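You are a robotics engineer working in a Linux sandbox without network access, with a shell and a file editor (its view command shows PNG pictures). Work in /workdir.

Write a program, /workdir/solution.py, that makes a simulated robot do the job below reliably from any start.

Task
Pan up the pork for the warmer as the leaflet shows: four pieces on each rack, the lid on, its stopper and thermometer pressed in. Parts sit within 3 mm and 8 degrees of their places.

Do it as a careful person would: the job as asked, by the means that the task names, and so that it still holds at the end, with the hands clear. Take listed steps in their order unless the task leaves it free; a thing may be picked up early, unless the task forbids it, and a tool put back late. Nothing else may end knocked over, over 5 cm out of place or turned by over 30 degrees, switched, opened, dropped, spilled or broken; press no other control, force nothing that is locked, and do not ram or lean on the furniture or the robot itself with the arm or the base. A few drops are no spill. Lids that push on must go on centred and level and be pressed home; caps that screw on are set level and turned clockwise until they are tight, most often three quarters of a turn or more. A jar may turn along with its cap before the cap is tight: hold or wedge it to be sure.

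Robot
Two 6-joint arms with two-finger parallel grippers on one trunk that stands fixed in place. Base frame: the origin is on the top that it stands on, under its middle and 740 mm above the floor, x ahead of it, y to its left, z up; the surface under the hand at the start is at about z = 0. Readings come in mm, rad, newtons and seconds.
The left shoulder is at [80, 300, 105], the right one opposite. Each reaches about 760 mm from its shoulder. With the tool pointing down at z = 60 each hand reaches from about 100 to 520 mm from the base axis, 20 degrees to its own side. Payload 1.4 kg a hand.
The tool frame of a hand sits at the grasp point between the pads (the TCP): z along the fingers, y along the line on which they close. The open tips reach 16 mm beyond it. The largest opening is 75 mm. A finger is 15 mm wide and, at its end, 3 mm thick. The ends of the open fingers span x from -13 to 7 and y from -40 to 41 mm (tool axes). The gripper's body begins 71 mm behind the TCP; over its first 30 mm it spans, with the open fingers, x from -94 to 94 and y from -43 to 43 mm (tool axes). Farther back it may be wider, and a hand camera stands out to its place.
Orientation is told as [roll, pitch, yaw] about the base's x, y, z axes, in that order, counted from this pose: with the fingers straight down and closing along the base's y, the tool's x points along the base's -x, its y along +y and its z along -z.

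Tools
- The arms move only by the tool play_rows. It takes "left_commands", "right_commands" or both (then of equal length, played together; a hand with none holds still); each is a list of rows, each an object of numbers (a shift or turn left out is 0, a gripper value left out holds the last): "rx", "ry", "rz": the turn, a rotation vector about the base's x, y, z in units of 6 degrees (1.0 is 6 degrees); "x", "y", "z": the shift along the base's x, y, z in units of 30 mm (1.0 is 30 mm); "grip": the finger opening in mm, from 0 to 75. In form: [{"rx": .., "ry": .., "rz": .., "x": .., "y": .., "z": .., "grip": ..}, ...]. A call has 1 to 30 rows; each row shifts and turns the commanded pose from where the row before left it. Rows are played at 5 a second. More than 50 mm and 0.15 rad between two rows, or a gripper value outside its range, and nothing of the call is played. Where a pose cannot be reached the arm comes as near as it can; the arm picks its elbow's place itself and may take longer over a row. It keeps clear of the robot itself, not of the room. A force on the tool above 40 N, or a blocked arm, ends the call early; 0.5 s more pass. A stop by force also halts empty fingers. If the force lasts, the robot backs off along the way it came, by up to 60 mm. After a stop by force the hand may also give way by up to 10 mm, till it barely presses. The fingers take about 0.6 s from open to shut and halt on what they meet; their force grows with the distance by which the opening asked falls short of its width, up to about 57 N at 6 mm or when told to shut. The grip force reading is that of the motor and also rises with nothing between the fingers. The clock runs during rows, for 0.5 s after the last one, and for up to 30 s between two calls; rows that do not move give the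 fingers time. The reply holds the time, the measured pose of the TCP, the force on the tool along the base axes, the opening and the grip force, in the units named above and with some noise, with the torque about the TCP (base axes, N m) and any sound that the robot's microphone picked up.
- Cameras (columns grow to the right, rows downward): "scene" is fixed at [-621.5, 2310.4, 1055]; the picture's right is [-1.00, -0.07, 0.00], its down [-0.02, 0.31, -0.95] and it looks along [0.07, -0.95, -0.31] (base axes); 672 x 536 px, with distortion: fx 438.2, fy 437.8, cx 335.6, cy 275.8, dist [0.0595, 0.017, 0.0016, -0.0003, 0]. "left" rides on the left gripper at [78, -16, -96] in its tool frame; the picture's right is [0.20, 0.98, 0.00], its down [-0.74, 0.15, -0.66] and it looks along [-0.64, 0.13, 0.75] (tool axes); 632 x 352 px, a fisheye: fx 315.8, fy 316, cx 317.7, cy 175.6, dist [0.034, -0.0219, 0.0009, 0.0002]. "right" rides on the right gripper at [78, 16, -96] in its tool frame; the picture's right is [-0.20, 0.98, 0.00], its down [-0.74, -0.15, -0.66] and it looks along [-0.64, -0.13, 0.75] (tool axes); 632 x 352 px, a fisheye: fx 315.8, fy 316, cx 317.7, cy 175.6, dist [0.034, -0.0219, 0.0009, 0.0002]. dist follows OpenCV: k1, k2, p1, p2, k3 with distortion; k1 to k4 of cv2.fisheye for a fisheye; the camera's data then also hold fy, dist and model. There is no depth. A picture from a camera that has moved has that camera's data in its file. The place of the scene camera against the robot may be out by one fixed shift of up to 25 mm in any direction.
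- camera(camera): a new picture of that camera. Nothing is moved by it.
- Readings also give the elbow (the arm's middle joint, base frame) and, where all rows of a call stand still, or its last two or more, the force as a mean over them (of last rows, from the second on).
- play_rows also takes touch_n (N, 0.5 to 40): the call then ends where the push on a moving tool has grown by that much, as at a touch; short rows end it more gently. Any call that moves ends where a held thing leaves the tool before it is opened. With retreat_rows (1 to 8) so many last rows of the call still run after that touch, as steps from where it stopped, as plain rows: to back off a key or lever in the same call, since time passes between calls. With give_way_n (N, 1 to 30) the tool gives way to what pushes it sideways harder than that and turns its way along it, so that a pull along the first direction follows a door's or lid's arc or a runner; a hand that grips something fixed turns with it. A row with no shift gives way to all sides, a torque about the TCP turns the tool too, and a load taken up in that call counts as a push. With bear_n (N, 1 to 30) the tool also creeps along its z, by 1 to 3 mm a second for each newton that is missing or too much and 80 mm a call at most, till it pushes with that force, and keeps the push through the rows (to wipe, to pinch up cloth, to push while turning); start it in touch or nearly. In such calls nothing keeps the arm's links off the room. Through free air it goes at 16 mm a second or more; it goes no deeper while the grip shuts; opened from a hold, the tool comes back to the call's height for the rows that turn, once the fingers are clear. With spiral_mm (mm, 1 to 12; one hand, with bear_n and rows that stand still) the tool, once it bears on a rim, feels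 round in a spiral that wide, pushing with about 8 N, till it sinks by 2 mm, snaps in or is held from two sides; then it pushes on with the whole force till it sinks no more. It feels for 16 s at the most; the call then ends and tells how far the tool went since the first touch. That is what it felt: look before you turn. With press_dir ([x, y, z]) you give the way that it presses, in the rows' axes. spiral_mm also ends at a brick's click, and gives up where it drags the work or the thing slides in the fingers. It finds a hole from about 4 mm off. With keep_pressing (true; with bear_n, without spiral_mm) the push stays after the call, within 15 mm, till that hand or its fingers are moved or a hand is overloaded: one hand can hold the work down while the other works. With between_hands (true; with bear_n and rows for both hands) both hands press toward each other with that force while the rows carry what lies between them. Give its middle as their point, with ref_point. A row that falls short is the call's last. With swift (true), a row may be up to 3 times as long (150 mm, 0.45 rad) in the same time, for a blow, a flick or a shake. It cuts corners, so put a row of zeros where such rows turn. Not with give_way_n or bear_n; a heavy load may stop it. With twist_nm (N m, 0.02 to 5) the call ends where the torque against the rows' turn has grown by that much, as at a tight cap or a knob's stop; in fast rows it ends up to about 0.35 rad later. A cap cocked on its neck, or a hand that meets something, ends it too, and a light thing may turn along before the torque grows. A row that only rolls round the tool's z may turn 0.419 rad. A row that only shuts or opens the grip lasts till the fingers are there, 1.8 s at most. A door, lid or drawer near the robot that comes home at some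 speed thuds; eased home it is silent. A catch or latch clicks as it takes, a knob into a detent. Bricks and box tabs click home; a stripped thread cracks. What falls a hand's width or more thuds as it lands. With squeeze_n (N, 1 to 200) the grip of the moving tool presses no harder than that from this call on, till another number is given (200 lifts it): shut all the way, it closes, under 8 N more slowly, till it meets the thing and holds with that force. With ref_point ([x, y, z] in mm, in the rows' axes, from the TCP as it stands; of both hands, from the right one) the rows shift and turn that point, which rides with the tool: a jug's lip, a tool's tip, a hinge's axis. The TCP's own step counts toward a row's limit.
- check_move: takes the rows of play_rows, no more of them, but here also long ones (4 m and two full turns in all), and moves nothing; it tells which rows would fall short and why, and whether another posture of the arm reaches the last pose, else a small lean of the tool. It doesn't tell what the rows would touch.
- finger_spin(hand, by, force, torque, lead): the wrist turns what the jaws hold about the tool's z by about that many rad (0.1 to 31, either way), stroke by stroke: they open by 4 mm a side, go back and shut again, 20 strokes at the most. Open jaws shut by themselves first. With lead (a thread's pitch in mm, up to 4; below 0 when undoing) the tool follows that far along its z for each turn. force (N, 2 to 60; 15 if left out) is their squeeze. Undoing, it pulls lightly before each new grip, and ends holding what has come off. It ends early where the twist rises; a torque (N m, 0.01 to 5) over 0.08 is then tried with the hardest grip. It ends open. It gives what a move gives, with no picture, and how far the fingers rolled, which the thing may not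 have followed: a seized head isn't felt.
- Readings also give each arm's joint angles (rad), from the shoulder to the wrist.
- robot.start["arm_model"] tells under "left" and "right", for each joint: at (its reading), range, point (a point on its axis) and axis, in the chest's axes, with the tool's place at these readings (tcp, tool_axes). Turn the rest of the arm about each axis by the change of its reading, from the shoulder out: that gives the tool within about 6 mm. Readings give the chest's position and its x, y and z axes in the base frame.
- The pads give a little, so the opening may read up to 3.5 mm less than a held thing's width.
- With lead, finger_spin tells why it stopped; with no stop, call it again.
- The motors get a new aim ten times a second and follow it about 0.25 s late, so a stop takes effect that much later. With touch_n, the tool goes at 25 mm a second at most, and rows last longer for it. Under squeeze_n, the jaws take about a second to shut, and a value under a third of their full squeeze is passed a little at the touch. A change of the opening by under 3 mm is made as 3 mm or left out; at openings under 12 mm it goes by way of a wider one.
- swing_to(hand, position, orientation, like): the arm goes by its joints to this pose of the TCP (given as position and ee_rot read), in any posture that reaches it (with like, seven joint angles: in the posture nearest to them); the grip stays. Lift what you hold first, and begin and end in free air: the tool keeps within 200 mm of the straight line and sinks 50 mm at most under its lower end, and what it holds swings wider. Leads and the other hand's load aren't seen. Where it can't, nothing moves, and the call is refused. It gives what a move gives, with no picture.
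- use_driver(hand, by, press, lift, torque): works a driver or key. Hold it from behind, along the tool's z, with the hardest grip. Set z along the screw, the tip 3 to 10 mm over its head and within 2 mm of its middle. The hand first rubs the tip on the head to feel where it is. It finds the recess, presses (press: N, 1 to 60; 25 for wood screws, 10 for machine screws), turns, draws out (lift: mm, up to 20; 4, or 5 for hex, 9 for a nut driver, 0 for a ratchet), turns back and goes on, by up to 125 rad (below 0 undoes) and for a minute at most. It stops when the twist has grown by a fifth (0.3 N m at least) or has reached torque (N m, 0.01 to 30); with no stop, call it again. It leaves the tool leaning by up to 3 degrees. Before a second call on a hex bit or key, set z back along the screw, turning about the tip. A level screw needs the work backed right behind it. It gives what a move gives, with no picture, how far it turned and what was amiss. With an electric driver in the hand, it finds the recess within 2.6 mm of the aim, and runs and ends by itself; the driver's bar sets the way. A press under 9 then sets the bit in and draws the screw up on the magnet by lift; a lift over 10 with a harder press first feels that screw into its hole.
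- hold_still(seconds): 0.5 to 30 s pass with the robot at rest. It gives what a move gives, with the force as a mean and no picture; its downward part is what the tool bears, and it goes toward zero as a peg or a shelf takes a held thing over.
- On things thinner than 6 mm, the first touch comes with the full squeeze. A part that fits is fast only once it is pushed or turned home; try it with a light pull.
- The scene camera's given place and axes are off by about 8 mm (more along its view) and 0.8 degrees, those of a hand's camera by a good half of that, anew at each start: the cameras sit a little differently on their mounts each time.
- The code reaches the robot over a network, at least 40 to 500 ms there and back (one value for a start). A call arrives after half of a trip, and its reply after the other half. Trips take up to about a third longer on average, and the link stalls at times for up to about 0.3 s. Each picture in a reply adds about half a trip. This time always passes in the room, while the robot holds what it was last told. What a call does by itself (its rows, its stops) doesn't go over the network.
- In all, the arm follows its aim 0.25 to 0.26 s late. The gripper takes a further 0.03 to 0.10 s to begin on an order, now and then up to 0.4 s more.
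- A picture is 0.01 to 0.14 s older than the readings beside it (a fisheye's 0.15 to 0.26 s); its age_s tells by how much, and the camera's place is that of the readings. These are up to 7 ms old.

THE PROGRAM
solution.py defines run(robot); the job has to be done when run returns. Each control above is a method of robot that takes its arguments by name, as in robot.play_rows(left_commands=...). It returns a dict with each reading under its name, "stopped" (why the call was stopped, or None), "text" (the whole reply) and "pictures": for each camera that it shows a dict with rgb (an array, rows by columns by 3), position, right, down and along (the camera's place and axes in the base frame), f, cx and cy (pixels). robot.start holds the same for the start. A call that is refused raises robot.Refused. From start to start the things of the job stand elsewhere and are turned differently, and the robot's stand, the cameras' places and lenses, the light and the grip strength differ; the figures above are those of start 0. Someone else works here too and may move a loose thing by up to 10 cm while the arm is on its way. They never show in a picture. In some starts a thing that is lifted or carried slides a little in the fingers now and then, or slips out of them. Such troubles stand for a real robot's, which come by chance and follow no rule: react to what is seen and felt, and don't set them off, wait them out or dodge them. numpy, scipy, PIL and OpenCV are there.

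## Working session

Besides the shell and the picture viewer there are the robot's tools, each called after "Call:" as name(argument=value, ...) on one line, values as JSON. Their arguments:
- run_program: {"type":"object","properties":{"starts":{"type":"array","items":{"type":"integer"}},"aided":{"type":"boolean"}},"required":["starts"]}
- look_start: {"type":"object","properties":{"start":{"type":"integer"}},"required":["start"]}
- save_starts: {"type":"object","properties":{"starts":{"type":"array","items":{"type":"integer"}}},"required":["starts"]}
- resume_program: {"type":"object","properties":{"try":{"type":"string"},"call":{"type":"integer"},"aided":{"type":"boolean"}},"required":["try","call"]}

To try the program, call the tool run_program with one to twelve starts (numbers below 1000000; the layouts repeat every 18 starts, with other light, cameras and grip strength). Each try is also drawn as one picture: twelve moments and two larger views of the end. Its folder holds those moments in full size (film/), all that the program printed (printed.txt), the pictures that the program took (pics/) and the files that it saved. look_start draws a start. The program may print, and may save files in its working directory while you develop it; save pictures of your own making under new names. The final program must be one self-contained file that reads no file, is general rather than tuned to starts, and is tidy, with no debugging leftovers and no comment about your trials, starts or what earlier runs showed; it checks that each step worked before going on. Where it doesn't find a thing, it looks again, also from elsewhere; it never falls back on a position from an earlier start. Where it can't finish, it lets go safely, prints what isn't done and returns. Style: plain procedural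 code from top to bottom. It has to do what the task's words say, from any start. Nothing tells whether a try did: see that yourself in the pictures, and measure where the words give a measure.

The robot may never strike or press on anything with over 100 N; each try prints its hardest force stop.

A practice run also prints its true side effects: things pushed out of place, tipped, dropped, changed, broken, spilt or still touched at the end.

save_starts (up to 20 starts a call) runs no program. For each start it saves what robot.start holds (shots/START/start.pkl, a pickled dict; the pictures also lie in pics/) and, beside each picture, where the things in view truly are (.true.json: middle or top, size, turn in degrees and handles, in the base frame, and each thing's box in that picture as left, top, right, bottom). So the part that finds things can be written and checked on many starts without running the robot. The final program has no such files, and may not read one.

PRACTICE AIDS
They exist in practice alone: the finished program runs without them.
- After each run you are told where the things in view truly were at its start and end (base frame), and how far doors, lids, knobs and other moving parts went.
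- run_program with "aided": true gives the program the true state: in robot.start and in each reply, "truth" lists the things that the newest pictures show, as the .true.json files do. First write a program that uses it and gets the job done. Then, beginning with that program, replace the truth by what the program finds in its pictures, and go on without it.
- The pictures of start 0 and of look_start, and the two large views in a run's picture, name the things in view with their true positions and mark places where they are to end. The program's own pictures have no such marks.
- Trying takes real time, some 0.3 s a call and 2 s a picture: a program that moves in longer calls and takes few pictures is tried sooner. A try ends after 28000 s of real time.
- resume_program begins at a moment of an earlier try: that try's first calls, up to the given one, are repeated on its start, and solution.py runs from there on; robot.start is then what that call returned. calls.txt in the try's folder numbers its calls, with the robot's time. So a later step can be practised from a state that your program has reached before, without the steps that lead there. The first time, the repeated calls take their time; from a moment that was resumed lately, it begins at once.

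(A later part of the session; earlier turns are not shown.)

```bash
cd /workdir; ps aux | grep -c "t1.py"; cat /tmp/sa.txt /tmp/sb.txt | cut -c1-220; wc -l src/*.py; cat dev/mk.sh
```

```text
3
016_start36 51 
016_start37 50 
015_start19 49  pork [-3.9 -1.9 -0.2] -0.6 t124/1 |
015_start20 49  pork [ 3.3 -0.6 -0.1] -0.1 t0/1 |
   179 src/a_base.py
   147 src/b_models.py
   169 src/c_fit.py
    72 src/d_search.py
   277 src/e_filter.py
   167 src/f_find.py
    61 src/f_roll.py
   122 src/g_space.py
   137 src/h_move.py
   258 src/i_look.py
   246 src/j_plan.py
   219 src/k_handle.py
    99 src/l_job.py
  2153 total
#!/bin/bash
# [MODE=x] mk.sh [run call] : development build;  mk.sh final : clean build
cd /workdir
cat src/[a-y]_*.py > solution.py
[ "$1" = final ] && exit
cat dev/shim.py >> solution.py
[ -n "$1" ] && sed -i "s|^_RESUME = None|_RESUME = ('/workdir/runs/$1', $2)|" solution.py
[ -n "$CAP" ] && sed -i "s|^_CAP = .*|_CAP = $CAP|" solution.py
[ -n "$MODE" ] && sed -i "s|^_MODE = None|_MODE = '$MODE'|" solution.py
python3 -c "import solution"
```

```bash
cd /workdir; cat dev/shim.py
```

```text
# ---- development shim
import pickle as _pk, time as _tm, io as _io, os as _os, traceback as _tb
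_RESUME = None
_MODE = None
_CAP = 1500
_KINDS = {k.name: k for k in WANTED}
_NAME = {'pan': 'small roaster pan', 'low rack': 'low pan rack', 'tall rack': 'tall pan rack', 'lid': 'domed pan lid', 'grate': 'cooling grate', 'pork': 'pork piece', 'stopper': 'vent stopper', 'thermometer': 'pan thermometer', 'leaflet': 'leaflet'}
class _P(_pk.Pickler):
    def persistent_id(s, o):
        if o is Record: return 'Record'
        if isinstance(o, _Proxy): return 'robot'
        if isinstance(o, Record) and hasattr(o, 'slabs'): return o.name
def _dumps(w):
    b = _io.BytesIO(); _P(b).dump(w); return b.getvalue()
def _loads(b, robot=None):
    u = _pk.Unpickler(_io.BytesIO(b)); u.persistent_load = lambda k: Record if k == 'Record' else robot if k == 'robot' else _KINDS[k]; return u.load()
_D = Record(world=None, robot=None, out=None, clock=0)
def _say(*a):
    if _D.out: print(f'[{_D.robot.n} {_D.clock:.0f}s]', *a, file=_D.out, flush=True)
class _Proxy:
    def __init__(s, robot):
        s._r = robot; s.start = robot.start; s.Refused = robot.Refused; s.n = 0; s.truth = []; s.all = []
        s.f = open('log.pkl', 'wb'); s._put('start', {}, robot.start)
    def _put(s, name, args, r):
        d = {k: v for k, v in r.items() if k != 'pictures'}
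        d['pictures'] = {h: {k: v for k, v in p.items() if k != 'rgb'} for h, p in r.get('pictures', {}).items()}
        if name == 'camera' and _D.world is not None and hasattr(_D.world, 'table'): d['world'] = _dumps(_D.world)
        if name == 'camera': s.truth = r.get('truth', []); s.all = s.truth + s.all
        _D.clock = r.get('clock', _D.clock); s.last = d
        _pk.dump((s.n, name, args, d), s.f); s.f.flush()
    def __getattr__(s, name):
        def call(**k):
            s.n += 1
            if _D.clock > _CAP: _say('CAP'); _print('dev cap'); raise SystemExit
            try: r = getattr(s._r, name)(**k)
            except s.Refused as e:
                _say('REFUSED', name, e); raise
            s._put(name, k, r)
            if r.get('stopped') or 'out of reach' in r.get('text', '') or 'heard' in r.get('text', ''): _say('  TEXT', r.get('stopped'), '|', [l for l in r['text'].split('\n') if not l.startswith(('left_', 'right_', 'chest', 'clock', 'left joints', 'right joints', 'stopped'))], [r[h + '_wrist_force'] for h in SIDE if h + '_commands' in k])
            return r
        return call
def _true(w, t, pool=None):
    c = middle(t.kind, w.gauge @ t.pose)
    us = [u for u in (pool or _D.robot.truth) if u['name'] == _NAME.get(t.kind.name)]
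    return min(us, key=lambda u: length(c - u['centre'])) if us else None
def _err(w, t, pool=None):
    u = _true(w, t, pool)
    if u is None: return 'no truth'
    p = w.gauge @ t.pose; e = middle(t.kind, p) - u['centre']; dy = ((heading(p) / DEG - u['yaw'] + 90) % 180 - 90) * (t.kind.period > 0)
    return f"err {(turn(2, -heading(p))[:3, :3] @ e).round(1)} yaw {dy:.1f} tilt {np.arccos(min(p[2, 2], 1)) / DEG:.0f}/{u['tilt']}"
def _true_misfit(w, t):
    u, v = _true(w, t), _true(w, t.place.parent, _D.robot.all)
    if u is None or v is None: return ''
    y = heading(w.gauge @ t.place.parent.pose); y += ((v['yaw'] * DEG - y + np.pi / 2) % np.pi - np.pi / 2) * (abs((v['yaw'] * DEG - y + np.pi / 2) % np.pi - np.pi / 2) > .7 * DEG)
    rel = turn(2, -y)[:3, :3] @ (np.array(u['centre']) - v['centre'])
    return f"TRUE off {(rel[:2] - t.place.offset[:2, 3]).round(1)} z {u['foot_top_z']} yaw {(u['yaw'] - (y + heading(t.place.offset)) / DEG + 90) % 180 - 90:.0f} tilt {u['tilt']}"
def _wrap(name):
    def deco(f):
        g = globals()[name]; globals()[name] = lambda *a, **k: f(g, *a, **k)
    return deco
@_wrap('new_world')
def _(g, robot):
    _D.world = g(robot); _D.world.gauge = np.eye(4)
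    if _RESUME:
        f = open(_RESUME[0] + '/log.pkl', 'rb')
        while True:
            n, name, a, d = _pk.load(f)
            if n > _RESUME[1]: break
            if 'world' in d: b = d['world']
            if n == _RESUME[1]: break
        _D.world = _loads(b, robot)
        if 'left_position' in robot.start: note(_D.world, robot.start)
    return _D.world
@_wrap('steps_of_the_leaflet')
def _(g, w):
    new = g(w)
    if hasattr(w, 'steps'):
        for a, b in zip(sum(w.steps, []), sum(new, [])): vars(a).update(vars(b))
    else: w.steps = new
    return w.steps
@_wrap('survey')
def _(g, w):
    if _RESUME: return
    g(w); A, B = [], []
    for t in w.things:
        if t.pose is not None and t.kind in (PAN, GRATE, LOW_RACK, TALL_RACK, LID) and _true(w, t, _D.robot.all): A.append(t.pose[:2, 3]); B.append(_true(w, t, _D.robot.all)['centre'][:2])
    if len(A) > 2:
        A = np.array(A); B = np.array(B); a = A - A.mean(0); b = B - B.mean(0)
        w.gauge = shift(*B.mean(0)) @ turn(2, np.arctan2((a[:, 0] * b[:, 1] - a[:, 1] * b[:, 0]).sum(), (a * b).sum())) @ shift(*-A.mean(0))
    _say('SURVEY cpu %.0f' % _tm.process_time(), [t.kind.name for t in missing(w)])
    for t in w.things:
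        if t.pose is not None: _say('   ', t.kind.name, t.pose[:3, 3].round(), round(heading(t.pose) / DEG), _err(w, t, _D.robot.all))
@_wrap('attempt')
def _(g, w, p):
    T = p.thing.pose @ p.grasp; u = _true(w, p.thing, _D.robot.all)
    _say('PLAN', p.arm.hand, p.thing.kind.name, w.things.index(p.thing), p.thing.pose[:3, 3].round(), '->', pose_of(p.place)[:3, 3].round(), ('TIP%+d' % (p.roll / DEG) if p.roll else '' if p.place.parent else 'RELAY'), 'cost %.1f lean %.0f tilt %.0f' % (p.cost, np.arccos(-T[2, 2]) / DEG, np.arcsin(T[2, 1]) / DEG), 'true', u and u['tilt'], 'cpu %.0f' % _tm.process_time())
    return g(w, p)
@_wrap('clearing')
def _(g, w, t):
    r = g(w, t); _say('CLEARING', t.kind.name, len(r)); return r
@_wrap('note_pinch')
def _(g, arm, t):
    b = roll_odds(t); g(arm, t); _say('  PINCH', arm.opening, (100 * b).round().astype(int), (100 * roll_odds(t)).round().astype(int))
_fits = []
@_wrap('examine')
def _(g, w, v, t, *a):
    f = g(w, v, t, *a); _fits.append((t, f)); return f
@_wrap('refit_grip')
def _(g, w, v, t):
    before = t.grip; r = g(w, v, t); d = difference(t.grip, before); _say('  held', r, d[:3].round(1), (d[3:] / DEG).round(1), _err(w, t)); return r
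@_wrap('track_grip')
def _(g, v, t):
    r = g(v, t); d = difference(t.grip @ inverse(t.first_grip), np.eye(4)); _say('  track', r, d[[0, 2]].round(1), round(d[4] / DEG), _err(_D.world, t)); return r
@_wrap('note_mottle')
def _(g, w, arm, t):
    r = g(w, arm, t); _say('  mottle', r, len(t.marks), _err(w, t)); return r
@_wrap('press')
def _(g, w, arm, *a):
    t = arm.held; p = t.pose; n = _D.robot.n; r = g(w, arm, *a); _say('PRESS', r, 'calls', _D.robot.n - n, 'from z %.1f' % p[2, 3], 'moved', (t.pose - p)[:3, 3].round(1)); return r
@_wrap('follow')
def _(g, w, v, t):
    b = t.pose; r = g(w, v, t); _say('  FOLLOW', t.kind.name, w.things.index(t), r, (t.pose - b)[:3, 3].round(1), _err(w, t)); return r
@_wrap('look')
def _(g, w, arm, wanted=None):
    _fits.clear(); v = g(w, arm, wanted)
    _say('  look', ' '.join(f"{t.kind.name[:3]}{'' if f.good else '!'}:{f.share:.1f}/{f.score:.2f}/{f.surprise:.0f}" for t, f in _fits if f.share > .15), '|', wanted and f'{wanted.kind.name} {wanted.seen} {_err(w, wanted)}')
    return v
@_wrap('settle')
def _(g, w, arm, tool, *a):
    e0 = difference(tool_pose(arm), tool); n = _D.robot.n; r = g(w, arm, tool, *a); e = difference(tool_pose(arm), tool)
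    _say('  settle', _D.robot.n - n, '' if r else 'BLOCKED', e0[:3].round(1), e[:3].round(1), '%.1f deg' % (length(e[3:]) / DEG), _D.robot.last.get(arm.hand + '_wrist_force')); return r
@_wrap('grip')
def _(g, w, arm, *a):
    g(w, arm, *a); _say('  grip', a, arm.opening, _D.robot.last[arm.hand + '_grip_force'])
@_wrap('release')
def _(g, w, arm, *a):
    t = arm.held; g(w, arm, *a)
    if t.place: _say('PLACED', t.kind.name, (misfit(t) / [1, 1, DEG]).round(1), _true_misfit(w, t))
@_wrap('inspect')
def _(g, w, t):
    b = _err(w, t, _D.robot.all[:0]); g(w, t)
    if t.pose is not None: _say('INSPECT', t.kind.name, w.things.index(t), b, '=>', _err(w, t), *(((misfit(t) / [1, 1, DEG]).round(1), _true_misfit(w, t)) if t.place else ()))
@_wrap('measure_pork')
def _(g, w, v, t):
    r = g(w, v, t); _say('  MEASURE', (inverse(t.pose) @ v.camera)[:3, 3].round(), (100 * roll_odds(t)).round().astype(int)); return r
@_wrap('assemble')
def _(g, w):
    if _MODE in ('lid', 'hop'):
        w.steps = steps_of_the_leaflet(w)
        choose_lid_heading(w, [s[0] for s in steps_of_the_leaflet(w)[4:]])
        for places in steps_of_the_leaflet(w)[4:]:
            if not fill(w, places): break
        return []
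    return g(w)
@_wrap('find_hole')
def _(g, w, arm, place):
    t = arm.held; n = _D.robot.n
    def state(tag):
        take_view(w, arm); u = _true(w, t)
        return f"{tag} h {t.pose[2, 3] - pose_of(place)[2, 3]:.1f} xy {(t.pose - pose_of(place))[:2, 3].round(1)} F {_D.robot.last.get(arm.hand + '_wrist_force')} true {u and (u['foot_top_z'][0] - round(pose_of(place)[2, 3]), u['tilt'])} @{_D.robot.n}"
    if _MODE == 'hop' and not t.corrections:
        for i, r in enumerate((4, 3, 2, 1) if t.kind is THERMOMETER else (4.5, 2.5)):
            a = w.random.uniform(0, 6.3); x, y = r * np.cos(a), r * np.sin(a)
            settle(w, arm, tool_over(t, place, x, y, t.kind.engages)); s0 = state('above')
            step = slide(w, arm, tool_over(t, place, x, y, 1), 5); s1 = state('down')
            more = np.array([0, 0, -8., 0, 0, 0]); play(w, arm, [more / 2, more / 2, more * 0]); s2 = state('more')
            play(w, arm, [-(step + more) / 3] * 3)
            _say('HOP', t.kind.name, r, 'lean %.0f' % (np.arccos(-tool_pose(arm)[2, 2]) / DEG), '|', s0, '|', s1, '|', s2); look(w, arm)
    n = _D.robot.n; g(w, arm, place); _say('HOLE', t.kind.name, 'calls', _D.robot.n - n, 'h %.1f' % (t.pose[2, 3] - pose_of(place)[2, 3]))
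@_wrap('recover')
def _(g, *a):
    _say('RECOVER', _tb.format_exc().strip().split('\n')[-1]); return g(*a)
@_wrap('best_twin')
def _(g, v, k, p, h):
    r = g(v, k, p, h)
    if _D.world and hasattr(_D.world, 'table') and not np.allclose(r[0], np.eye(4)): _say('  TWIN', k.name, r[0][:2, 3], round(r[1].score, 2))
    return r
_print = print
def print(*a, **k):
    if not k: _say('PRINT', *a)
    if k or not a[0].startswith('setback'): _print(*a, **k)
_run = run
def run(robot):
    np.set_printoptions(precision=2, suppress=True, linewidth=200)
    t = _tm.time(); _D.robot = _Proxy(robot); _D.out = open('dev.txt', 'w')
    try: _run(_D.robot)
    except SystemExit: pass
    except BaseException: _say(_tb.format_exc()); raise
    _say('END real %.0f s, cpu %.0f s' % (_tm.time() - t, _tm.process_time()))
```

```bash
cd /workdir; cat src/a_base.py src/b_models.py
```

```text
"""Pan up the pork: two racks with four pieces each, then the lid, its stopper and its thermometer.

Lengths are in mm and poses are 4 x 4 matrices in the frame of the table.  The hand cameras fit
models of the parts; one Kalman filter holds the poses of the parts and the errors of both arms.
"""
import re
from contextlib import suppress
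from itertools import chain, islice, product

import cv2
import numpy as np
from scipy.sparse.csgraph import dijkstra
from scipy.spatial.transform import Rotation


class Record:
    """A bag of named values."""

    def __init__(self, **values):
        vars(self).update(values)


class Setback(Exception):
    """A step went wrong in a way that a fresh look and another try may mend."""


# ------------------------------------------------------------------ poses

UP = np.array([0.0, 0.0, 1.0])
DEG = np.pi / 180


def shift(x=0.0, y=0.0, z=0.0):
    pose = np.eye(4)
    pose[:3, 3] = x, y, z
    return pose


def turn(axis, angle):
    """Rotation about axis 0, 1 or 2; an array of angles gives a stack of poses."""
    angle = np.asarray(angle, float)
    pose = np.zeros(angle.shape + (4, 4))
    i, j = (axis + 1) % 3, (axis + 2) % 3
    pose[..., axis, axis] = pose[..., 3, 3] = 1
    pose[..., i, i] = pose[..., j, j] = np.cos(angle)
    pose[..., j, i] = np.sin(angle)
    pose[..., i, j] = -np.sin(angle)
    return pose


def inverse(pose):
    return np.linalg.inv(pose)


def carry(pose, points):
    return points @ np.swapaxes(pose[..., :3, :3], -1, -2) + pose[..., None, :3, 3]


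def nudge(pose, step):
    """Shift a pose by step[:3] and turn it about its own origin by the rotation vector step[3:]."""
    moved = pose.copy()
    moved[:3, :3] = cv2.Rodrigues(np.array(step[3:], float))[0] @ pose[:3, :3]
    moved[:3, 3] += step[:3]
    return moved


def difference(pose, origin):
    """The step that nudges origin to pose."""
    rotation = Rotation.from_matrix(pose[:3, :3] @ origin[:3, :3].T)
    return np.r_[pose[:3, 3] - origin[:3, 3], rotation.as_rotvec()]


def heading(pose):
    return np.arctan2(pose[1, 0], pose[0, 0])


def length(vectors):
    return np.sqrt(np.sum(np.square(vectors), axis=-1))


def unit(vectors):
    return vectors / (length(vectors)[..., None] + 1e-9)


# ------------------------------------------------------------------ arms

SIDE = {"left": 1.0, "right": -1.0}
JOINT_LOW = np.array([-2.583, -1.536, 0.40, -1.536, 0.25, -2.059])
JOINT_HIGH = np.array([3.019, 2.059, 3.054, 1.536, 2.89, 2.059])
UPPER_ARM, FOREARM, ELBOW_BEND = 264.0, np.hypot(60, 245), np.arctan2(60, 245)
TCP_FROM_WRIST = np.array([44.0, 0.0, 166.3])
FINGERS_DOWN = turn(1, np.pi)


def mount(hand):
    return shift(60, 300 * SIDE[hand], 105)


def links(hand, joints):
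    """Frames of the six links and of the tool, for one set of joint angles or a stack of them."""
    side, q = SIDE[hand], np.moveaxis(np.asarray(joints, float), -1, 0)
    frames = [mount(hand) @ turn(2, -side * q[0])]
    for step in (shift(20) @ turn(1, q[1]), shift(z=UPPER_ARM) @ turn(1, q[2]),
                 shift(-60, 0, 245) @ turn(1, q[3]), shift(z=74) @ turn(0, side * (np.pi / 2 - q[4])),
                 turn(2, -side * q[5]), shift(*TCP_FROM_WRIST)):
        frames.append(frames[-1] @ step)
    return np.stack(frames, -3)


def solve_joints(hand, tool):
    """Joint angles for tool poses; NaN where the wrist is out of reach."""
    side = SIDE[hand]
    wrist = tool[..., :3, 3] - tool[..., :3, :3] @ TCP_FROM_WRIST - mount(hand)[:3, 3]
    azimuth = np.arctan2(wrist[..., 1], wrist[..., 0])
    local = turn(2, -azimuth) @ tool
    pitch = np.arctan2(local[..., 0, 2], local[..., 2, 2]) % (2 * np.pi)
    swing = np.arcsin(np.clip(-local[..., 1, 2], -1, 1))
    rest = turn(0, -swing) @ turn(1, -pitch) @ local
    out = np.hypot(wrist[..., 0], wrist[..., 1]) - 20 - 74 * np.sin(pitch)
    rise = wrist[..., 2] - 74 * np.cos(pitch)
    cosine = (out ** 2 + rise ** 2 - UPPER_ARM ** 2 - FOREARM ** 2) / (2 * UPPER_ARM * FOREARM)
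    bend = np.arccos(np.where(np.abs(cosine) < 1, cosine, np.nan))
    shoulder = np.arctan2(out, rise) - np.arctan2(FOREARM * np.sin(bend), UPPER_ARM + FOREARM * np.cos(bend))
    elbow = bend + ELBOW_BEND
    return np.stack([-side * azimuth, shoulder, elbow, pitch - shoulder - elbow, np.pi / 2 - side * swing,
                     -side * np.arctan2(rest[..., 1, 0], rest[..., 0, 0])], -1)


def joint_room(joints):
    """Angle left to the nearest joint limit; negative where there is no solution."""
    return np.nan_to_num(np.minimum(joints - JOINT_LOW, JOINT_HIGH - joints).min(-1), nan=-1.0)


def joint_axes(hand, frames):
    side = SIDE[hand]
    return np.stack([frames[..., link, :3, axis] * sign for link, (axis, sign) in
                     enumerate([(2, -side), (1, 1), (1, 1), (1, 1), (0, -side), (2, -side)])], -2)


def weight_torques(hand, frames, load=0.0):
    """Torque in N m that the arm's own weight and a load in kg put on each joint."""
    origins = frames[..., :3, 3]
    along = frames[..., 6, :3, 2]
    masses = [(1, 1.47, (origins[..., 1, :] + origins[..., 2, :]) / 2),
              (2, 0.98, (origins[..., 2, :] + origins[..., 3, :]) / 2),
              (3, 0.46, (origins[..., 3, :] + origins[..., 4, :]) / 2),
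              (4, 0.35, origins[..., 4, :] + 10 * along),
              (5, 0.60, origins[..., 4, :] + 80 * along), (5, load, origins[..., 6, :])]
    axes, torques = joint_axes(hand, frames), np.zeros(frames.shape[:-3] + (6,))
    for link, mass, centre in masses:
        lever = centre[..., None, :] - origins[..., :link + 1, :]
        torques[..., :link + 1] += 9.81e-3 * mass * (lever[..., 0] * axes[..., :link + 1, 1]
                                                     - lever[..., 1] * axes[..., :link + 1, 0])
    return torques


# ------------------------------------------------------------------ cameras

FOCAL, CENTRE = np.array([315.8, 316.0]), np.array([317.7, 175.6])
DISTORTION = (0.034, -0.0219, 0.0009, 0.0002)
WIDTH, HEIGHT = 632, 352


def camera_mount(hand):
    side = SIDE[hand]
    axes = [[0.2028 * side, 0.9792, 0], [-0.7386, 0.1529 * side, -0.6566], [-0.643, 0.1332 * side, 0.7542]]
    pose = shift(78, -16.2 * side, -96.3)
    pose[:3, :3] = Rotation.from_matrix(np.transpose(axes)).as_matrix()
    return pose


def project(points):
    """Pixels of points given in the frame of a hand camera."""
    radius = np.hypot(points[..., 0], points[..., 1]) + 1e-9
    angle = np.minimum(np.arctan2(radius, points[..., 2]), 1.5)
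    bent = angle * np.polyval(DISTORTION[::-1] + (1.0,), angle ** 2)
    return CENTRE + FOCAL * points[..., :2] * (bent / radius)[..., None]


# ------------------------------------------------------------------ models of the things

GREY, MEAT, RED, BLUE, MOTTLE = range(5)


def strip(corners, spacing, radius=0.0, bright=0, face=(0, 0), up=UP, channel=GREY):
    """Edge samples along a polyline.

    A row holds the point, the tangent, the brighter side, the direction that it shows to, the radius
    if it is a bright bar, and the picture channel.  Sides count outward from a counterclockwise loop.
    """
    corners = np.array(corners, float)
    steps = np.diff(corners, axis=0)
    ends = np.r_[0, np.cumsum(length(steps))]
    count = max(round(ends[-1] / spacing), 1)
    places = (np.arange(count) + 0.5) * ends[-1] / count
    index = np.searchsorted(ends, places) - 1
    tangents = unit(steps[index])
    outward = unit(np.cross(tangents, up))
    return np.column_stack([corners[index] + (places - ends[index])[:, None] * tangents, tangents, bright * outward,
                            face[0] * outward + face[1] * np.array(up), np.full(count, radius), np.full(count, channel)])


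def loop(half_x, half_y, corner, z, x=0.0, y=0.0):
    """A closed counterclockwise rectangle with round corners."""
    arcs = []
    for quarter, signs in enumerate([(1, 1), (-1, 1), (-1, -1), (1, -1)]):
        angles = (quarter + np.linspace(0, 1, 7)) * np.pi / 2
        centre = np.multiply(signs, (half_x - corner, half_y - corner)) + (x, y)
        arcs.append(np.c_[centre + corner * np.c_[np.cos(angles), np.sin(angles)], np.full(7, z)])
    return np.vstack(arcs + [arcs[0][:1]])


def ring(radius, z, x=0.0, y=0.0):
    return loop(radius, radius, radius, z, x, y)


def slab(half_x, half_y, corner, low, high, x=0.0, y=0.0, wall=np.inf):
    """An upright solid over a rounded rectangle; hollow if a wall thickness is given."""
    return np.array([x, y, (low + high) / 2, half_x - corner, half_y - corner, (high - low) / 2, corner, wall])


def distance_to(solids, points, beyond):
    """Signed distance from points to the nearest of the (pose, slabs) solids, exact up to beyond."""
    flat = points.reshape(-1, 3)
    nearest = np.full(len(flat), beyond + 1.0)
    for pose, slabs in solids:
        local = (flat - pose[:3, 3]) @ pose[:3, :3]
        size = slabs[:, 3:6] + slabs[:, 6:7] * [1, 1, 0] + beyond
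        close = np.all((local > (slabs[:, :3] - size).min(0)) & (local < (slabs[:, :3] + size).max(0)), 1)
        if close.any():
            x, y, z = np.moveaxis(np.abs(local[close, None] - slabs[:, :3]) - slabs[:, 3:6], -1, 0)
            side = np.hypot(np.maximum(x, 0), np.maximum(y, 0)) + np.minimum(np.maximum(x, y), 0) - slabs[:, 6]
            side = np.maximum(side, -side - slabs[:, 7])
            gap = np.hypot(np.maximum(side, 0), np.maximum(z, 0)) + np.minimum(np.maximum(side, z), 0)
            nearest[close] = np.minimum(nearest[close], gap.min(1))
    return nearest.reshape(points.shape[:-1])


def tipped(bodies, degrees):
    """The pose in which these bodies touch the ground when they are tipped so far."""
    pose = turn(0, degrees * DEG)
    return shift(z=-carry(pose, np.vstack(bodies))[:, 2].min()) @ pose


def model(name, slabs, edges=(), bodies=(), toppled=(), **options):
    """A kind of thing; its origin lies on the surface that it stands on.

    slabs fill its volume, edges are its visible lines, and bodies are convex parts known by their outline.
    sketch, if given, stands in for both in the search.  twins are the moves after which it looks much the same.
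    toppled are the angles at which it comes to rest when it falls over.
    """
    traits = dict(channel=GREY, roughness=0.3, spacing=3.0, needed=0.45, period=np.pi, opaque=True, mass=0.02,
                  sketch=[], twins=[], rests=[shift()] + [tipped(bodies, degrees) for degrees in toppled])
    return Record(name=name, slabs=np.array(slabs), edges=np.vstack([np.zeros((0, 14)), *edges]), bodies=list(bodies),
                  **{**traits, **options})


def rack_model(name, deck, half_width):
    """Wires along x at the height deck, raised cross bars, a tab in the middle and four legs."""
    bars = (-133.6, -73.5, 73.5, 133.6)
    edges = [strip([(-128, y, deck), (128, y, deck)], 8 if abs(y) == 60 else 24, 1.2) for y in range(-60, 61, 12)]
    edges += [strip([(x, -56, deck + 6.9), (x, 56, deck + 6.9)], 4, 1.5) for x in bars]
    edges += [strip([(0, -22, deck + 32.3), (0, 22, deck + 32.3)], 4, 2)]
    slabs = [slab(136, 62, 0, deck - 2, deck + 1.5), slab(2, 25, 0, deck, deck + 33)]
    slabs += [slab(1.5, 62, 0, deck, deck + 8.5, x) for x in bars]
    slabs += [slab(2, 2, 0, 0, deck, x, y) for x in (-116, 116) for y in (2 - half_width, half_width - 2)]
    return model(name, slabs, edges, mass=0.15, twins=[shift(y=12 * wires) for wires in (-3, -2, -1, 1, 2, 3)])


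def lathe(*profile):
    """Corners of a round convex body from (radius, z) pairs."""
    return np.vstack([ring(radius, z) for radius, z in profile])


def skin(profile, spacing):
    """Samples all over a loaf that is given by the half length, half width and height of its contours."""
    parts = []
    for low, high in zip(profile, profile[1:]):
        _, out, up = high - low
        count = round(np.hypot(out, up) / spacing)
        for x, y, z in low + np.outer(np.arange(count) + 0.5, high - low) / count:
            parts.append(strip(loop(x, y, y, z), spacing, face=unit(np.array([up, -out]))))
    return np.vstack(parts)


PAN_FLOOR, LOW_DECK, TALL_DECK, GRATE_TOP = 4.0, 7.9, 60.4, 18.0
GROMMET_X, GROMMET_Z, HANDLE_Z = 73.5, 78.5, 105.0
PORK_BOX, PORK_AXIS = np.array([104.0, 46.0]), 21.0
PORK_PROFILE = np.array([(30, 1, 0), (41, 12, 0.3), (46, 17, 2.5), (50.3, 19.5, 10), (50.4, 20.5, 20), (44, 17.5, 32),
                         (33, 10.5, 38.6), (23, 0.5, 40)])
PAN = model("pan", [slab(158, 92, 39, 55, 60, wall=9), slab(151, 86, 34, 0, 55, wall=5), slab(145, 80, 30, 0, PAN_FLOOR)],
            [strip(loop(149.3, 83, 31, 59.8), 7, bright=1), strip(loop(157.6, 91.9, 39.7, 59.3), 7),
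             strip(loop(146.6, 81.4, 29.6, 2.2), 7, bright=1, face=(1, -0.25))], needed=0.4)
LOW_RACK = rack_model("low rack", LOW_DECK, 62.5)
TALL_RACK = rack_model("tall rack", TALL_DECK, 76)
LID = model("lid", [slab(157, 91, 39, 0, 8), slab(148, 82, 30, 8, 40), slab(145, 79, 27, 40, 68), slab(137, 71, 20, 68, 76),
                    slab(40, 6, 6, 99, 112), slab(6, 6, 6, 76, 99, -34), slab(6, 6, 6, 76, 99, 34)],
            [strip([(-24, 0, HANDLE_Z), (24, 0, HANDLE_Z)], 3, 6)]
            + [strip(ring(8, 80.2, x), 3, bright=-1, face=(1, 0.1)) for x in (-34, 34)]
            + [strip(ring(radius, z, side * GROMMET_X), spacing, bright=bright) for side, radius, z, spacing, bright in
               ((-1, 11.3, GROMMET_Z, 3, -1), (-1, 6, 77.2, 2.4, 1), (1, 9.1, GROMMET_Z, 3, -1), (1, 2.6, 77.2, 1.6, 1))],
            [loop(157, 91.2, 39.5, 5.5),
             np.vstack([loop(144.6 + more, 78.7 + more, 27 + more, z) for more, z in ((3.9, 7), (0, 59), (-2.8, 65.7), (-14, 74.7))])],
            sketch=[strip(loop(157, 91.2, 39.5, 5.5), 16), strip(loop(142, 76, 24, 66), 24), strip([(-30, 0, HANDLE_Z), (30, 0, HANDLE_Z)], 2, 6)]
            + [strip(ring(10, GROMMET_Z, x), 3, bright=-1) for x in (-GROMMET_X, GROMMET_X)], 
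            twins=[turn(2, np.pi)], spacing=7.0, needed=0.4, mass=0.45)
GRATE = model("grate", [slab(152, 140, 8, 0, 13.5), slab(149, 128, 0, 13.5, GRATE_TOP)],
              [strip([(-146, y, 17), (146, y, 17)], 20, 1.5) for y in np.linspace(-126.4, 126.4, 15)]
              + [strip(loop(151, 137.4, 4, 11.4), 8)], needed=0.35, opaque=False)
PORK = model("pork", [slab(50, 21.5, 20, 0, 28), slab(44, 16, 15, 28, 40)],
             bodies=[np.vstack([loop(x, y, y, z) for x, y, z in PORK_PROFILE[2:-1]])], skin=skin(PORK_PROFILE, 2.5),
             channel=MEAT, roughness=2.0, spacing=4.0, needed=0.4, mass=0.1)
STOPPER = model("stopper", [slab(5.3, 5.3, 5.3, 0, 8), slab(13, 13, 13, 8, 12), slab(8.5, 8.5, 8.5, 12, 28.5)],
                bodies=[lathe((4.7, 0), (5.4, 1), (5.4, 7.9)), lathe((13, 7.9), (13, 10.9), (7.7, 13)),
                        lathe((7.7, 13), (8.7, 25.9), (7.3, 27.9))], toppled=(47, 106), channel=RED, spacing=1.5, period=0.0)
THERMOMETER = model("thermometer", [slab(2.2, 2.2, 2.2, 0, 21.5), slab(7.5, 7.5, 7.5, 21.5, 25.5), slab(21, 21, 21, 25.5, 38)],
                    [strip(ring(19.1, 37.7), 2.5, bright=-1, face=(0, 1)), strip(ring(21, 35.6), 3, face=(1, -0.5))],
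                    [lathe((2.2, 0), (2.2, 22)), lathe((7.5, 21.5), (7.5, 26)), lathe((19.7, 25.5), (21, 27.6), (21, 35.5), (19.1, 37.7))],
                    sketch=[strip(ring(19.1, 37.7), 2, bright=-1)], toppled=(56,), spacing=1.5, needed=0.35, period=0.0)
HOLDER = model("holder", [slab(60, 22, 0, 0, 30), slab(81, 11, 0, 0, 5)],
               bodies=[np.vstack([loop(58.5, 20.5, 0, z) for z in (0, 30)])], channel=BLUE, roughness=1.0, needed=0.35)
LEAFLET = model("leaflet", [slab(212, 96 - z / 4, 0, z, z + 45, y=z / 4) for z in range(0, 265, 45)],
                [strip([(-210, -94, 3), (210, -94, 3), (210, 42, 265), (-210, 42, 265), (-210, -94, 3)], 12,
                       bright=-1, up=(0, -0.89, 0.46))], roughness=2.0, needed=0.35, period=2 * np.pi)
```

```bash
cd /workdir; cat src/g_space.py src/h_move.py src/l_job.py
```

```text
# ------------------------------------------------------------------ free space

WALL_X = 768.0
TABLE = (shift(), np.array([slab(1500, 1500, 0, -500, 0)]))
WALL = (shift(WALL_X), np.array([slab(500, 1500, 0, 0, 1500, 500)]))
FIXTURES = [(shift(), np.array([slab(55, 55, 55, 0, 110), slab(32, 32, 32, 0, 900)]))]
FIXTURES += [(mount(hand), np.array([slab(100, 36, 0, -105, -98), slab(40, 40, 40, -105, 35), slab(85, 85, 85, -30, 45)])) for hand in SIDE]
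UPPER_ARM_BALLS = [(1, 0, 0, z, 36) for z in (60, 110, 160, 210)]
ARM_BALLS = ([(2, 0, 0, 0, 42)] + [(2, -60, 0, z, 34) for z in (45, 95, 145, 195, 245)]
             + [(3, 0, 0, 37, 36), (4, 0, 0, 0, 36), (5, 0, 0, 42, 32)])
LEVERS = np.array([400, 400, 350, 230, 190, 130])
MARGIN_ON_THE_WAY, BENT_ELBOW = 18.0, 0.75


def hand_balls(arm, opening):
    """Balls that fill the gripper and its camera, as rows of link, x, y, z and radius."""
    balls = [(x, y, -86, 16) for x in (-9, -32, -55, -78) for y in (-27, 0, 27)] + [(25, 0, -105, 18), (55, 0, -112, 18)]
    balls += [(*carry(arm.camera, np.array([[x, y, -12]]))[0], 13) for x in (-9, 9) for y in (-9, 9)]
    for z in (14.5, 10, 5, 0, -6, -13, -21, -30, -40, -51, -63):
        back, radius = (np.interp(-z, (-16, 10.4, 53.3), values) for values in ((-5.5, -27, -64), (1.3, 3.8, 12.7)))
        count = round((6.7 - back) / max(2 * radius, 5) + 0.5)
        balls += [(x, side * (opening / 2 + radius), z, radius) for side in (1, -1)
                  for x in np.linspace(back + radius, 6.7 - radius, count)]
    return np.insert(balls, 0, 6, axis=1)


def hull(kind):
    """Points on the edges of a thing's slabs."""
    spacing = np.clip(kind.slabs[:, 3:5].max() / 6, 8, 18)
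    return np.vstack([strip(loop(half_x + corner, half_y + corner, corner, z + side * half_z, x, y), spacing)[:, :3]
                      for x, y, z, half_x, half_y, half_z, corner, _ in kind.slabs for side in (-1, 1)])


def placed_balls(frames, balls):
    balls = np.array(balls, float)
    frames = frames[..., balls[:, 0].astype(int), :3, :]
    return np.einsum("...ij,...j->...i", frames[..., :3], balls[:, 1:4]) + frames[..., 3], balls[:, 4]


def obstacles(world, skip=None):
    return [TABLE, WALL] + FIXTURES + solids(thing for thing in world.things if thing is not skip) + world.unexplored


def other_arm(world, arm):
    return world.arms["left" if arm.hand == "right" else "right"]


def as_solid(arm):
    balls = UPPER_ARM_BALLS + ARM_BALLS + [(6, x, 0, z, 48) for x, z in ((-55, -75), (0, -75), (65, -100), (-10, -20))]
    centres, radii = placed_balls(true_links(arm, arm.joints), balls)
    return shift(), np.array([slab(r, r, r, z - r, z + r, x, y) for (x, y, z), r in zip(centres, radii)])


def clearance(arm, joints, around, opening, load=None):
    """The gap that the arm, and the points of a load in its tool frame, leave at each of these postures."""
    balls = [ARM_BALLS, hand_balls(arm, opening)]
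    if load is not None:
        balls.append(np.c_[np.full(len(load), 6), load, np.zeros(len(load))])
    gaps = []
    for batch in np.array_split(joints, len(joints) // 100 + 1):
        frames = true_links(arm, batch)
        centres, radii = placed_balls(frames, np.vstack(balls))
        gap = distance_to(around, centres, 62)
        own, own_radii = placed_balls(frames, UPPER_ARM_BALLS)
        hand = slice(len(ARM_BALLS), None)
        gap[:, hand] = np.minimum(gap[:, hand], (length(centres[:, hand, None] - own[:, None]) - own_radii).min(-1))
        gaps.append((gap - radii).min(-1))
    return np.concatenate(gaps)


def like_failures(arm, tools):
    """How much these poses of the tool resemble those in which something went wrong."""
    return sum(np.exp(-np.sum(((tools - failed)[..., :3, :] / [0.4, 0.4, 0.4, 100]) ** 2, (-2, -1))) for failed in arm.failures)


def load_of(arm):
    return carry(arm.held.grip, hull(arm.held.kind)) if arm.held else None


def route(world, arm, goal, opening):
    """Postures from the present one to goal whose straight connections are free and keep a load level."""
    around = obstacles(world, arm.held) + [as_solid(other_arm(world, arm))]
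    ends, load, opening = np.array([arm.joints, goal]), load_of(arm), max(opening, arm.opening)
    end_gaps = clearance(arm, ends, around, opening, load) - 1.5

    def tilts(joints):
        return np.arccos(np.clip((links(arm.hand, joints)[:, 6] @ arm.held.grip)[:, 2, 2], -1, 1))

    def free(joints):
        needed = np.minimum((end_gaps + 0.08 * length((joints[:, None] - ends) * LEVERS)).min(1), MARGIN_ON_THE_WAY)
        level = tilts(joints) < tilts(ends).max() + leeway * arm.held.kind.sway if arm.held else True
        return level & (clearance(arm, joints, around, opening, load) > needed)

    def connected(first, second):
        return free(np.linspace(first, second, int(length((second - first) * LEVERS) / 12) + 2)).all()

    for leeway, count, power in ((1, 400, 1), (1, 2000, 2), (2, 2000, 2), (3, 2000, 2)):
        if connected(*ends):
            return ends
        shares = np.clip(world.random.uniform(-0.3, 1.3, (count, 1)), 0, 1)
        strays = world.random.normal((0, -0.2, -0.1, 0, 0, 0), 0.35, (count, 6)) * world.random.uniform(0.2, 1.3, (count, 1))
        vias = ends[0] + shares * (ends[1] - ends[0]) + strays
        vias = vias[(joint_room(vias) > 0.08) & (vias[:, 2] > min(BENT_ELBOW, *ends[:, 2]))]
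        nodes = np.vstack([ends, vias[free(vias)][:90 * power]])
        costs, checked = (length((nodes[:, None] - nodes) * LEVERS) + 80) ** power, set()
        while len(checked) < 300:
            totals, previous = dijkstra(costs, indices=1, return_predecessors=True)
            if np.isinf(totals[0]):
                break
            path = [0]
            while path[-1] != 1:
                path.append(previous[path[-1]])
            for edge in set(zip(path, path[1:])) - checked:
                checked.add(edge)
                if not connected(*nodes[list(edge)]):
                    costs[edge] = costs[edge[::-1]] = np.inf
                    break
            else:
                return nodes[path]
    raise Setback("no free way for the " + arm.hand + " arm")


# ------------------------------------------------------------------ moves

ROW_KEYS, ROW_UNIT = ("x", "y", "z", "rx", "ry", "rz"), np.array([30, 30, 30, 6 * DEG, 6 * DEG, 6 * DEG])
PARKED = np.array([-1.3, -0.3, 1.5, 1.4, 1.57, 0.0])
STIFFNESS = np.array([80, 80, 80, 10, 10, 10])


def send(world, arm, steps, opening=None, **options):
    """Play up to 30 shifts and turns of the tool."""
    grip = {} if opening is None else {"grip": float(opening)}
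    rows = [dict(zip(ROW_KEYS, (step / ROW_UNIT).tolist()), **grip) for step in steps]
    try:
        return note(world, world.robot.play_rows(**{arm.hand + "_commands": rows}, **options))
    except world.robot.Refused as refusal:
        raise Setback(f"a move was refused: {refusal}") from refusal


def shortfall(reply):
    return max(map(float, re.findall(r"short by ([\d.]+) mm", reply["text"])), default=0.0)


def play(world, arm, steps, opening=None, **options):
    """Play shifts and turns of the tool; any stop is a setback."""
    for first in range(0, len(steps), 30):
        reply = send(world, arm, steps[first:first + 30], opening, **options)
        if reply["stopped"]:
            raise Setback(f"the {arm.hand} arm was stopped: {reply['stopped']}")
        if shortfall(reply) > 6:
            raise Setback(f"the {arm.hand} arm fell short of its goal")


def weight(arm):
    return 9.81 * arm.held.kind.mass if arm.held else 0.0


def braced(arm, joints, push=0.0):
    """The angles to command so that the soft joints stay at these under the load and a push straight down."""
    frames = true_links(arm, joints)
    per_newton = (weight_torques(arm.hand, frames, 1 / 9.81) - weight_torques(arm.hand, frames)) / STIFFNESS
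    return joints + np.multiply(push - weight(arm), per_newton)


def steps_through(arm, postures):
    tools = links(arm.hand, postures)[:, 6]
    return [difference(after, before) for before, after in zip(tools, tools[1:])]


def eased(rows):
    """Shares of a way at the ends of at least this many rows, of which the first and the last are short."""
    sizes = np.r_[0, 0.5, np.ones(max(int(np.ceil(rows)) - 1, 0)), 0.5]
    return np.cumsum(sizes) / sizes.sum()


def travel(world, arm, goal, opening=None):
    """Go to a posture by a free way."""
    if joint_room(goal) < 0:
        raise Setback(f"out of the {arm.hand} arm's reach")
    for _ in range(2):
        postures = braced(arm, route(world, arm, goal, opening or 0))
        pace, steps = (32, 0.1) if arm.held else (46, 0.14), []
        for start, end in zip(postures, postures[1:]):
            shares = np.linspace(0, 1, 40)
            bits = np.reshape(steps_through(arm, start + np.outer(shares, end - start)), (-1, 2, 3))
            rows = np.r_[0, np.cumsum((length(bits) / pace).max(1))]
            steps += steps_through(arm, start + np.outer(np.interp(eased(rows[-1]) * rows[-1], rows, shares), end - start))
        play(world, arm, steps + [np.zeros(6)], opening)
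        if length(steps_through(arm, np.array([arm.joints, goal]))[0][:3]) < 20:
            break


def step_to(arm, tool):
    """The shift and turn to command so that the tool truly gets to this pose."""
    joints = joints_for(arm, tool) - arm.slack
    if joint_room(joints) < -0.03:
        raise Setback(f"out of the {arm.hand} arm's reach")
    return steps_through(arm, braced(arm, np.array([arm.joints, joints])))[0]


def slide(world, arm, tool, pace=15.0, **options):
    """Move the tool straight to a pose, by pace mm a row; gives the step that was commanded."""
    step = step_to(arm, tool)
    shares = np.diff(eased(max(length(step[:3]) / pace, length(step[3:]) / 0.06)))
    play(world, arm, np.r_[shares, 0][:, None] * step, **options)
    return step


def settle(world, arm, tool, within=0.6):
    """Take out what friction and sag have left of a move; false, and eased off again, if something is in the way."""
    lag = np.zeros(6)
    for allowed in within * np.linspace(1, 2.6, 10):
        if length(step_to(arm, tool) * [1, 1, 0.5, 40, 40, 40]) < allowed:
            break
        slide(world, arm, tool)
        lag += step_to(arm, tool)
        if length(lag[:3]) > 11:
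            play(world, arm, [-lag / 3] * 3)
            return False
    return True


def grip(world, arm, opening, squeeze=200):
    play(world, arm, [np.zeros(6)], opening, squeeze_n=squeeze)


def take_weight(world, arm):
    """Brace the arm for the thing that it has just gripped, without moving the tool."""
    play(world, arm, steps_through(arm, braced(arm, arm.joints, np.linspace(weight(arm), 0, 3)[:, None])) + [np.zeros(6)])


def can_be_commanded(arm, postures, opening):
    """Which postures the robot accepts as an aim: those within its joints' ranges and clear of its own body."""
    return (joint_room(postures) > 0) & (clearance(arm, postures, FIXTURES, opening) > 6)


def press(world, arm, most):
    """Push straight down, harder and harder, and ease off again; true if something snapped home."""
    postures, snapped, done = braced(arm, arm.joints, np.arange(0, most + 1, 2)[:, None]), False, 0
    last = np.r_[can_be_commanded(arm, postures, arm.opening), False].argmin() - 1
    while not snapped and done < last:
        reply = send(world, arm, steps_through(arm, postures[done:min(done + 2, last) + 1]) + [np.zeros(6)])
        snapped = "snap" in reply["text"]
        if reply["stopped"]:
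            return snapped
        if shortfall(reply) > 3:
            break
        done = min(done + 2, last)
    play(world, arm, steps_through(arm, postures[np.r_[done:0:-2, 0]]) + [np.zeros(6)])
    return snapped


def make_room(world, arm):
    """Get the other arm out of this one's way."""
    other = other_arm(world, arm)
    if length((other.joints - PARKED) * LEVERS) > 40:
        travel(world, other, PARKED)


# ------------------------------------------------------------------ the job

LID_SEAT = 55.0
SLOTS = (-104.7, -40.0, 40.0, 104.7)
MOST_SECONDS, MOST_ACTIONS = 2700, 200


def steps_of_the_leaflet(world):
    """The places to fill, step by step."""
    pan, low_rack, tall_rack, lid = (next(thing for thing in world.things if thing.kind is kind)
                                     for kind in (PAN, LOW_RACK, TALL_RACK, LID))

    def place(kind, parent, offset, rise):
        return Record(kind=kind, parent=parent, offset=offset, rise=rise)

    def slots(rack, deck, rise):
        return [place(PORK, rack, shift(x, 0, deck + 1.2) @ turn(2, np.pi / 2), rise) for x in SLOTS]

    return [[place(LOW_RACK, pan, shift(z=PAN_FLOOR), 78)], slots(low_rack, LOW_DECK, 65),
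            [place(TALL_RACK, pan, shift(z=PAN_FLOOR), 78)], slots(tall_rack, TALL_DECK, 52),
            [place(LID, pan, shift(z=LID_SEAT), 50)],
            [place(STOPPER, lid, shift(-GROMMET_X, 0, GROMMET_Z - 7.9), 30)],
            [place(THERMOMETER, lid, shift(GROMMET_X, 0, GROMMET_Z - 21.5), 40)]]


def is_off(thing):
    """Whether a placed thing should be taken again; what has snapped in is not."""
    if thing.kind.press:
        return thing.checked and not thing.snapped and (thing.corrections < 2 or misfit(thing)[1] > 2)
    allowed = np.array([thing.kind.accuracy, 3.0, 5 * DEG]) * (1.2 ** thing.corrections if thing.corrections < 4 else 3)
    return thing.checked and np.any(misfit(thing) > allowed)


def advance(world, things, places):
    """Take one step toward getting one of these things to one of these places; false if there is none."""
    plan = next((plan for plan in ways_forward(world, things, places) if np.isfinite(plan.cost)), NO_PLAN)
    unchecked = [thing for thing in things if not thing.checked]
    if plan is NO_PLAN and unchecked:
        inspect(world, unchecked[0])
        return True
    if plan is NO_PLAN:
        plan = cheapest(plan for thing in things for plan in clearing(world, thing))
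    if plan is NO_PLAN:
        return False
    if plan.thing.checked:
        attempt(world, plan)
    else:
        inspect(world, plan.thing)
    return True


def work_on(world, places):
    """Do the next thing toward having a thing at each place, inspected and not off; false if nothing can be done."""
    kind, parent = places[0].kind, places[0].parent
    placed = [thing for thing in world.things if thing.place in places]
    empty = [place for place in places if place not in [thing.place for thing in placed]]
    off, things = [thing for thing in placed if is_off(thing)], loose(world, kind)
    if parent.pose is None or (empty and not things):
        find_missing(world, tour(world, 0.1))
    elif off:
        return advance(world, off[:1], [off[0].place])
    elif empty:
        if kind is LID and things[0].checked:
            choose_lid_heading(world, empty[0])
        return advance(world, things, empty)
    else:
        inspect(world, next(thing for thing in placed if not thing.checked))
    return True


def open_steps(world):
    """The steps that are not done; what is covered, and a rack that carries pork, is left as it is."""
    done = [thing.place for thing in world.things if thing.place and (
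        thing.covered or (thing.kind is not LID and riders(world, thing)) or (thing.checked and not is_off(thing)))]
    return [places for places in world.steps if any(place not in done for place in places)]


def assemble(world):
    """Work on the first step that is not done, till all are or nothing more can be done."""
    for _ in range(MOST_ACTIONS):
        try:
            if not open_steps(world) or world.clock > MOST_SECONDS or not work_on(world, open_steps(world)[0]):
                return
        except Setback as setback:
            print("setback:", setback)


def run(robot):
    world = new_world(robot)
    survey(world)
    world.steps = steps_of_the_leaflet(world)
    assemble(world)
    for places in open_steps(world):
        print(f"not done: {places[0].kind.name} on the {places[0].parent.kind.name}")
    for arm in world.arms.values():
        with suppress(Setback):
            make_room(world, arm)
```

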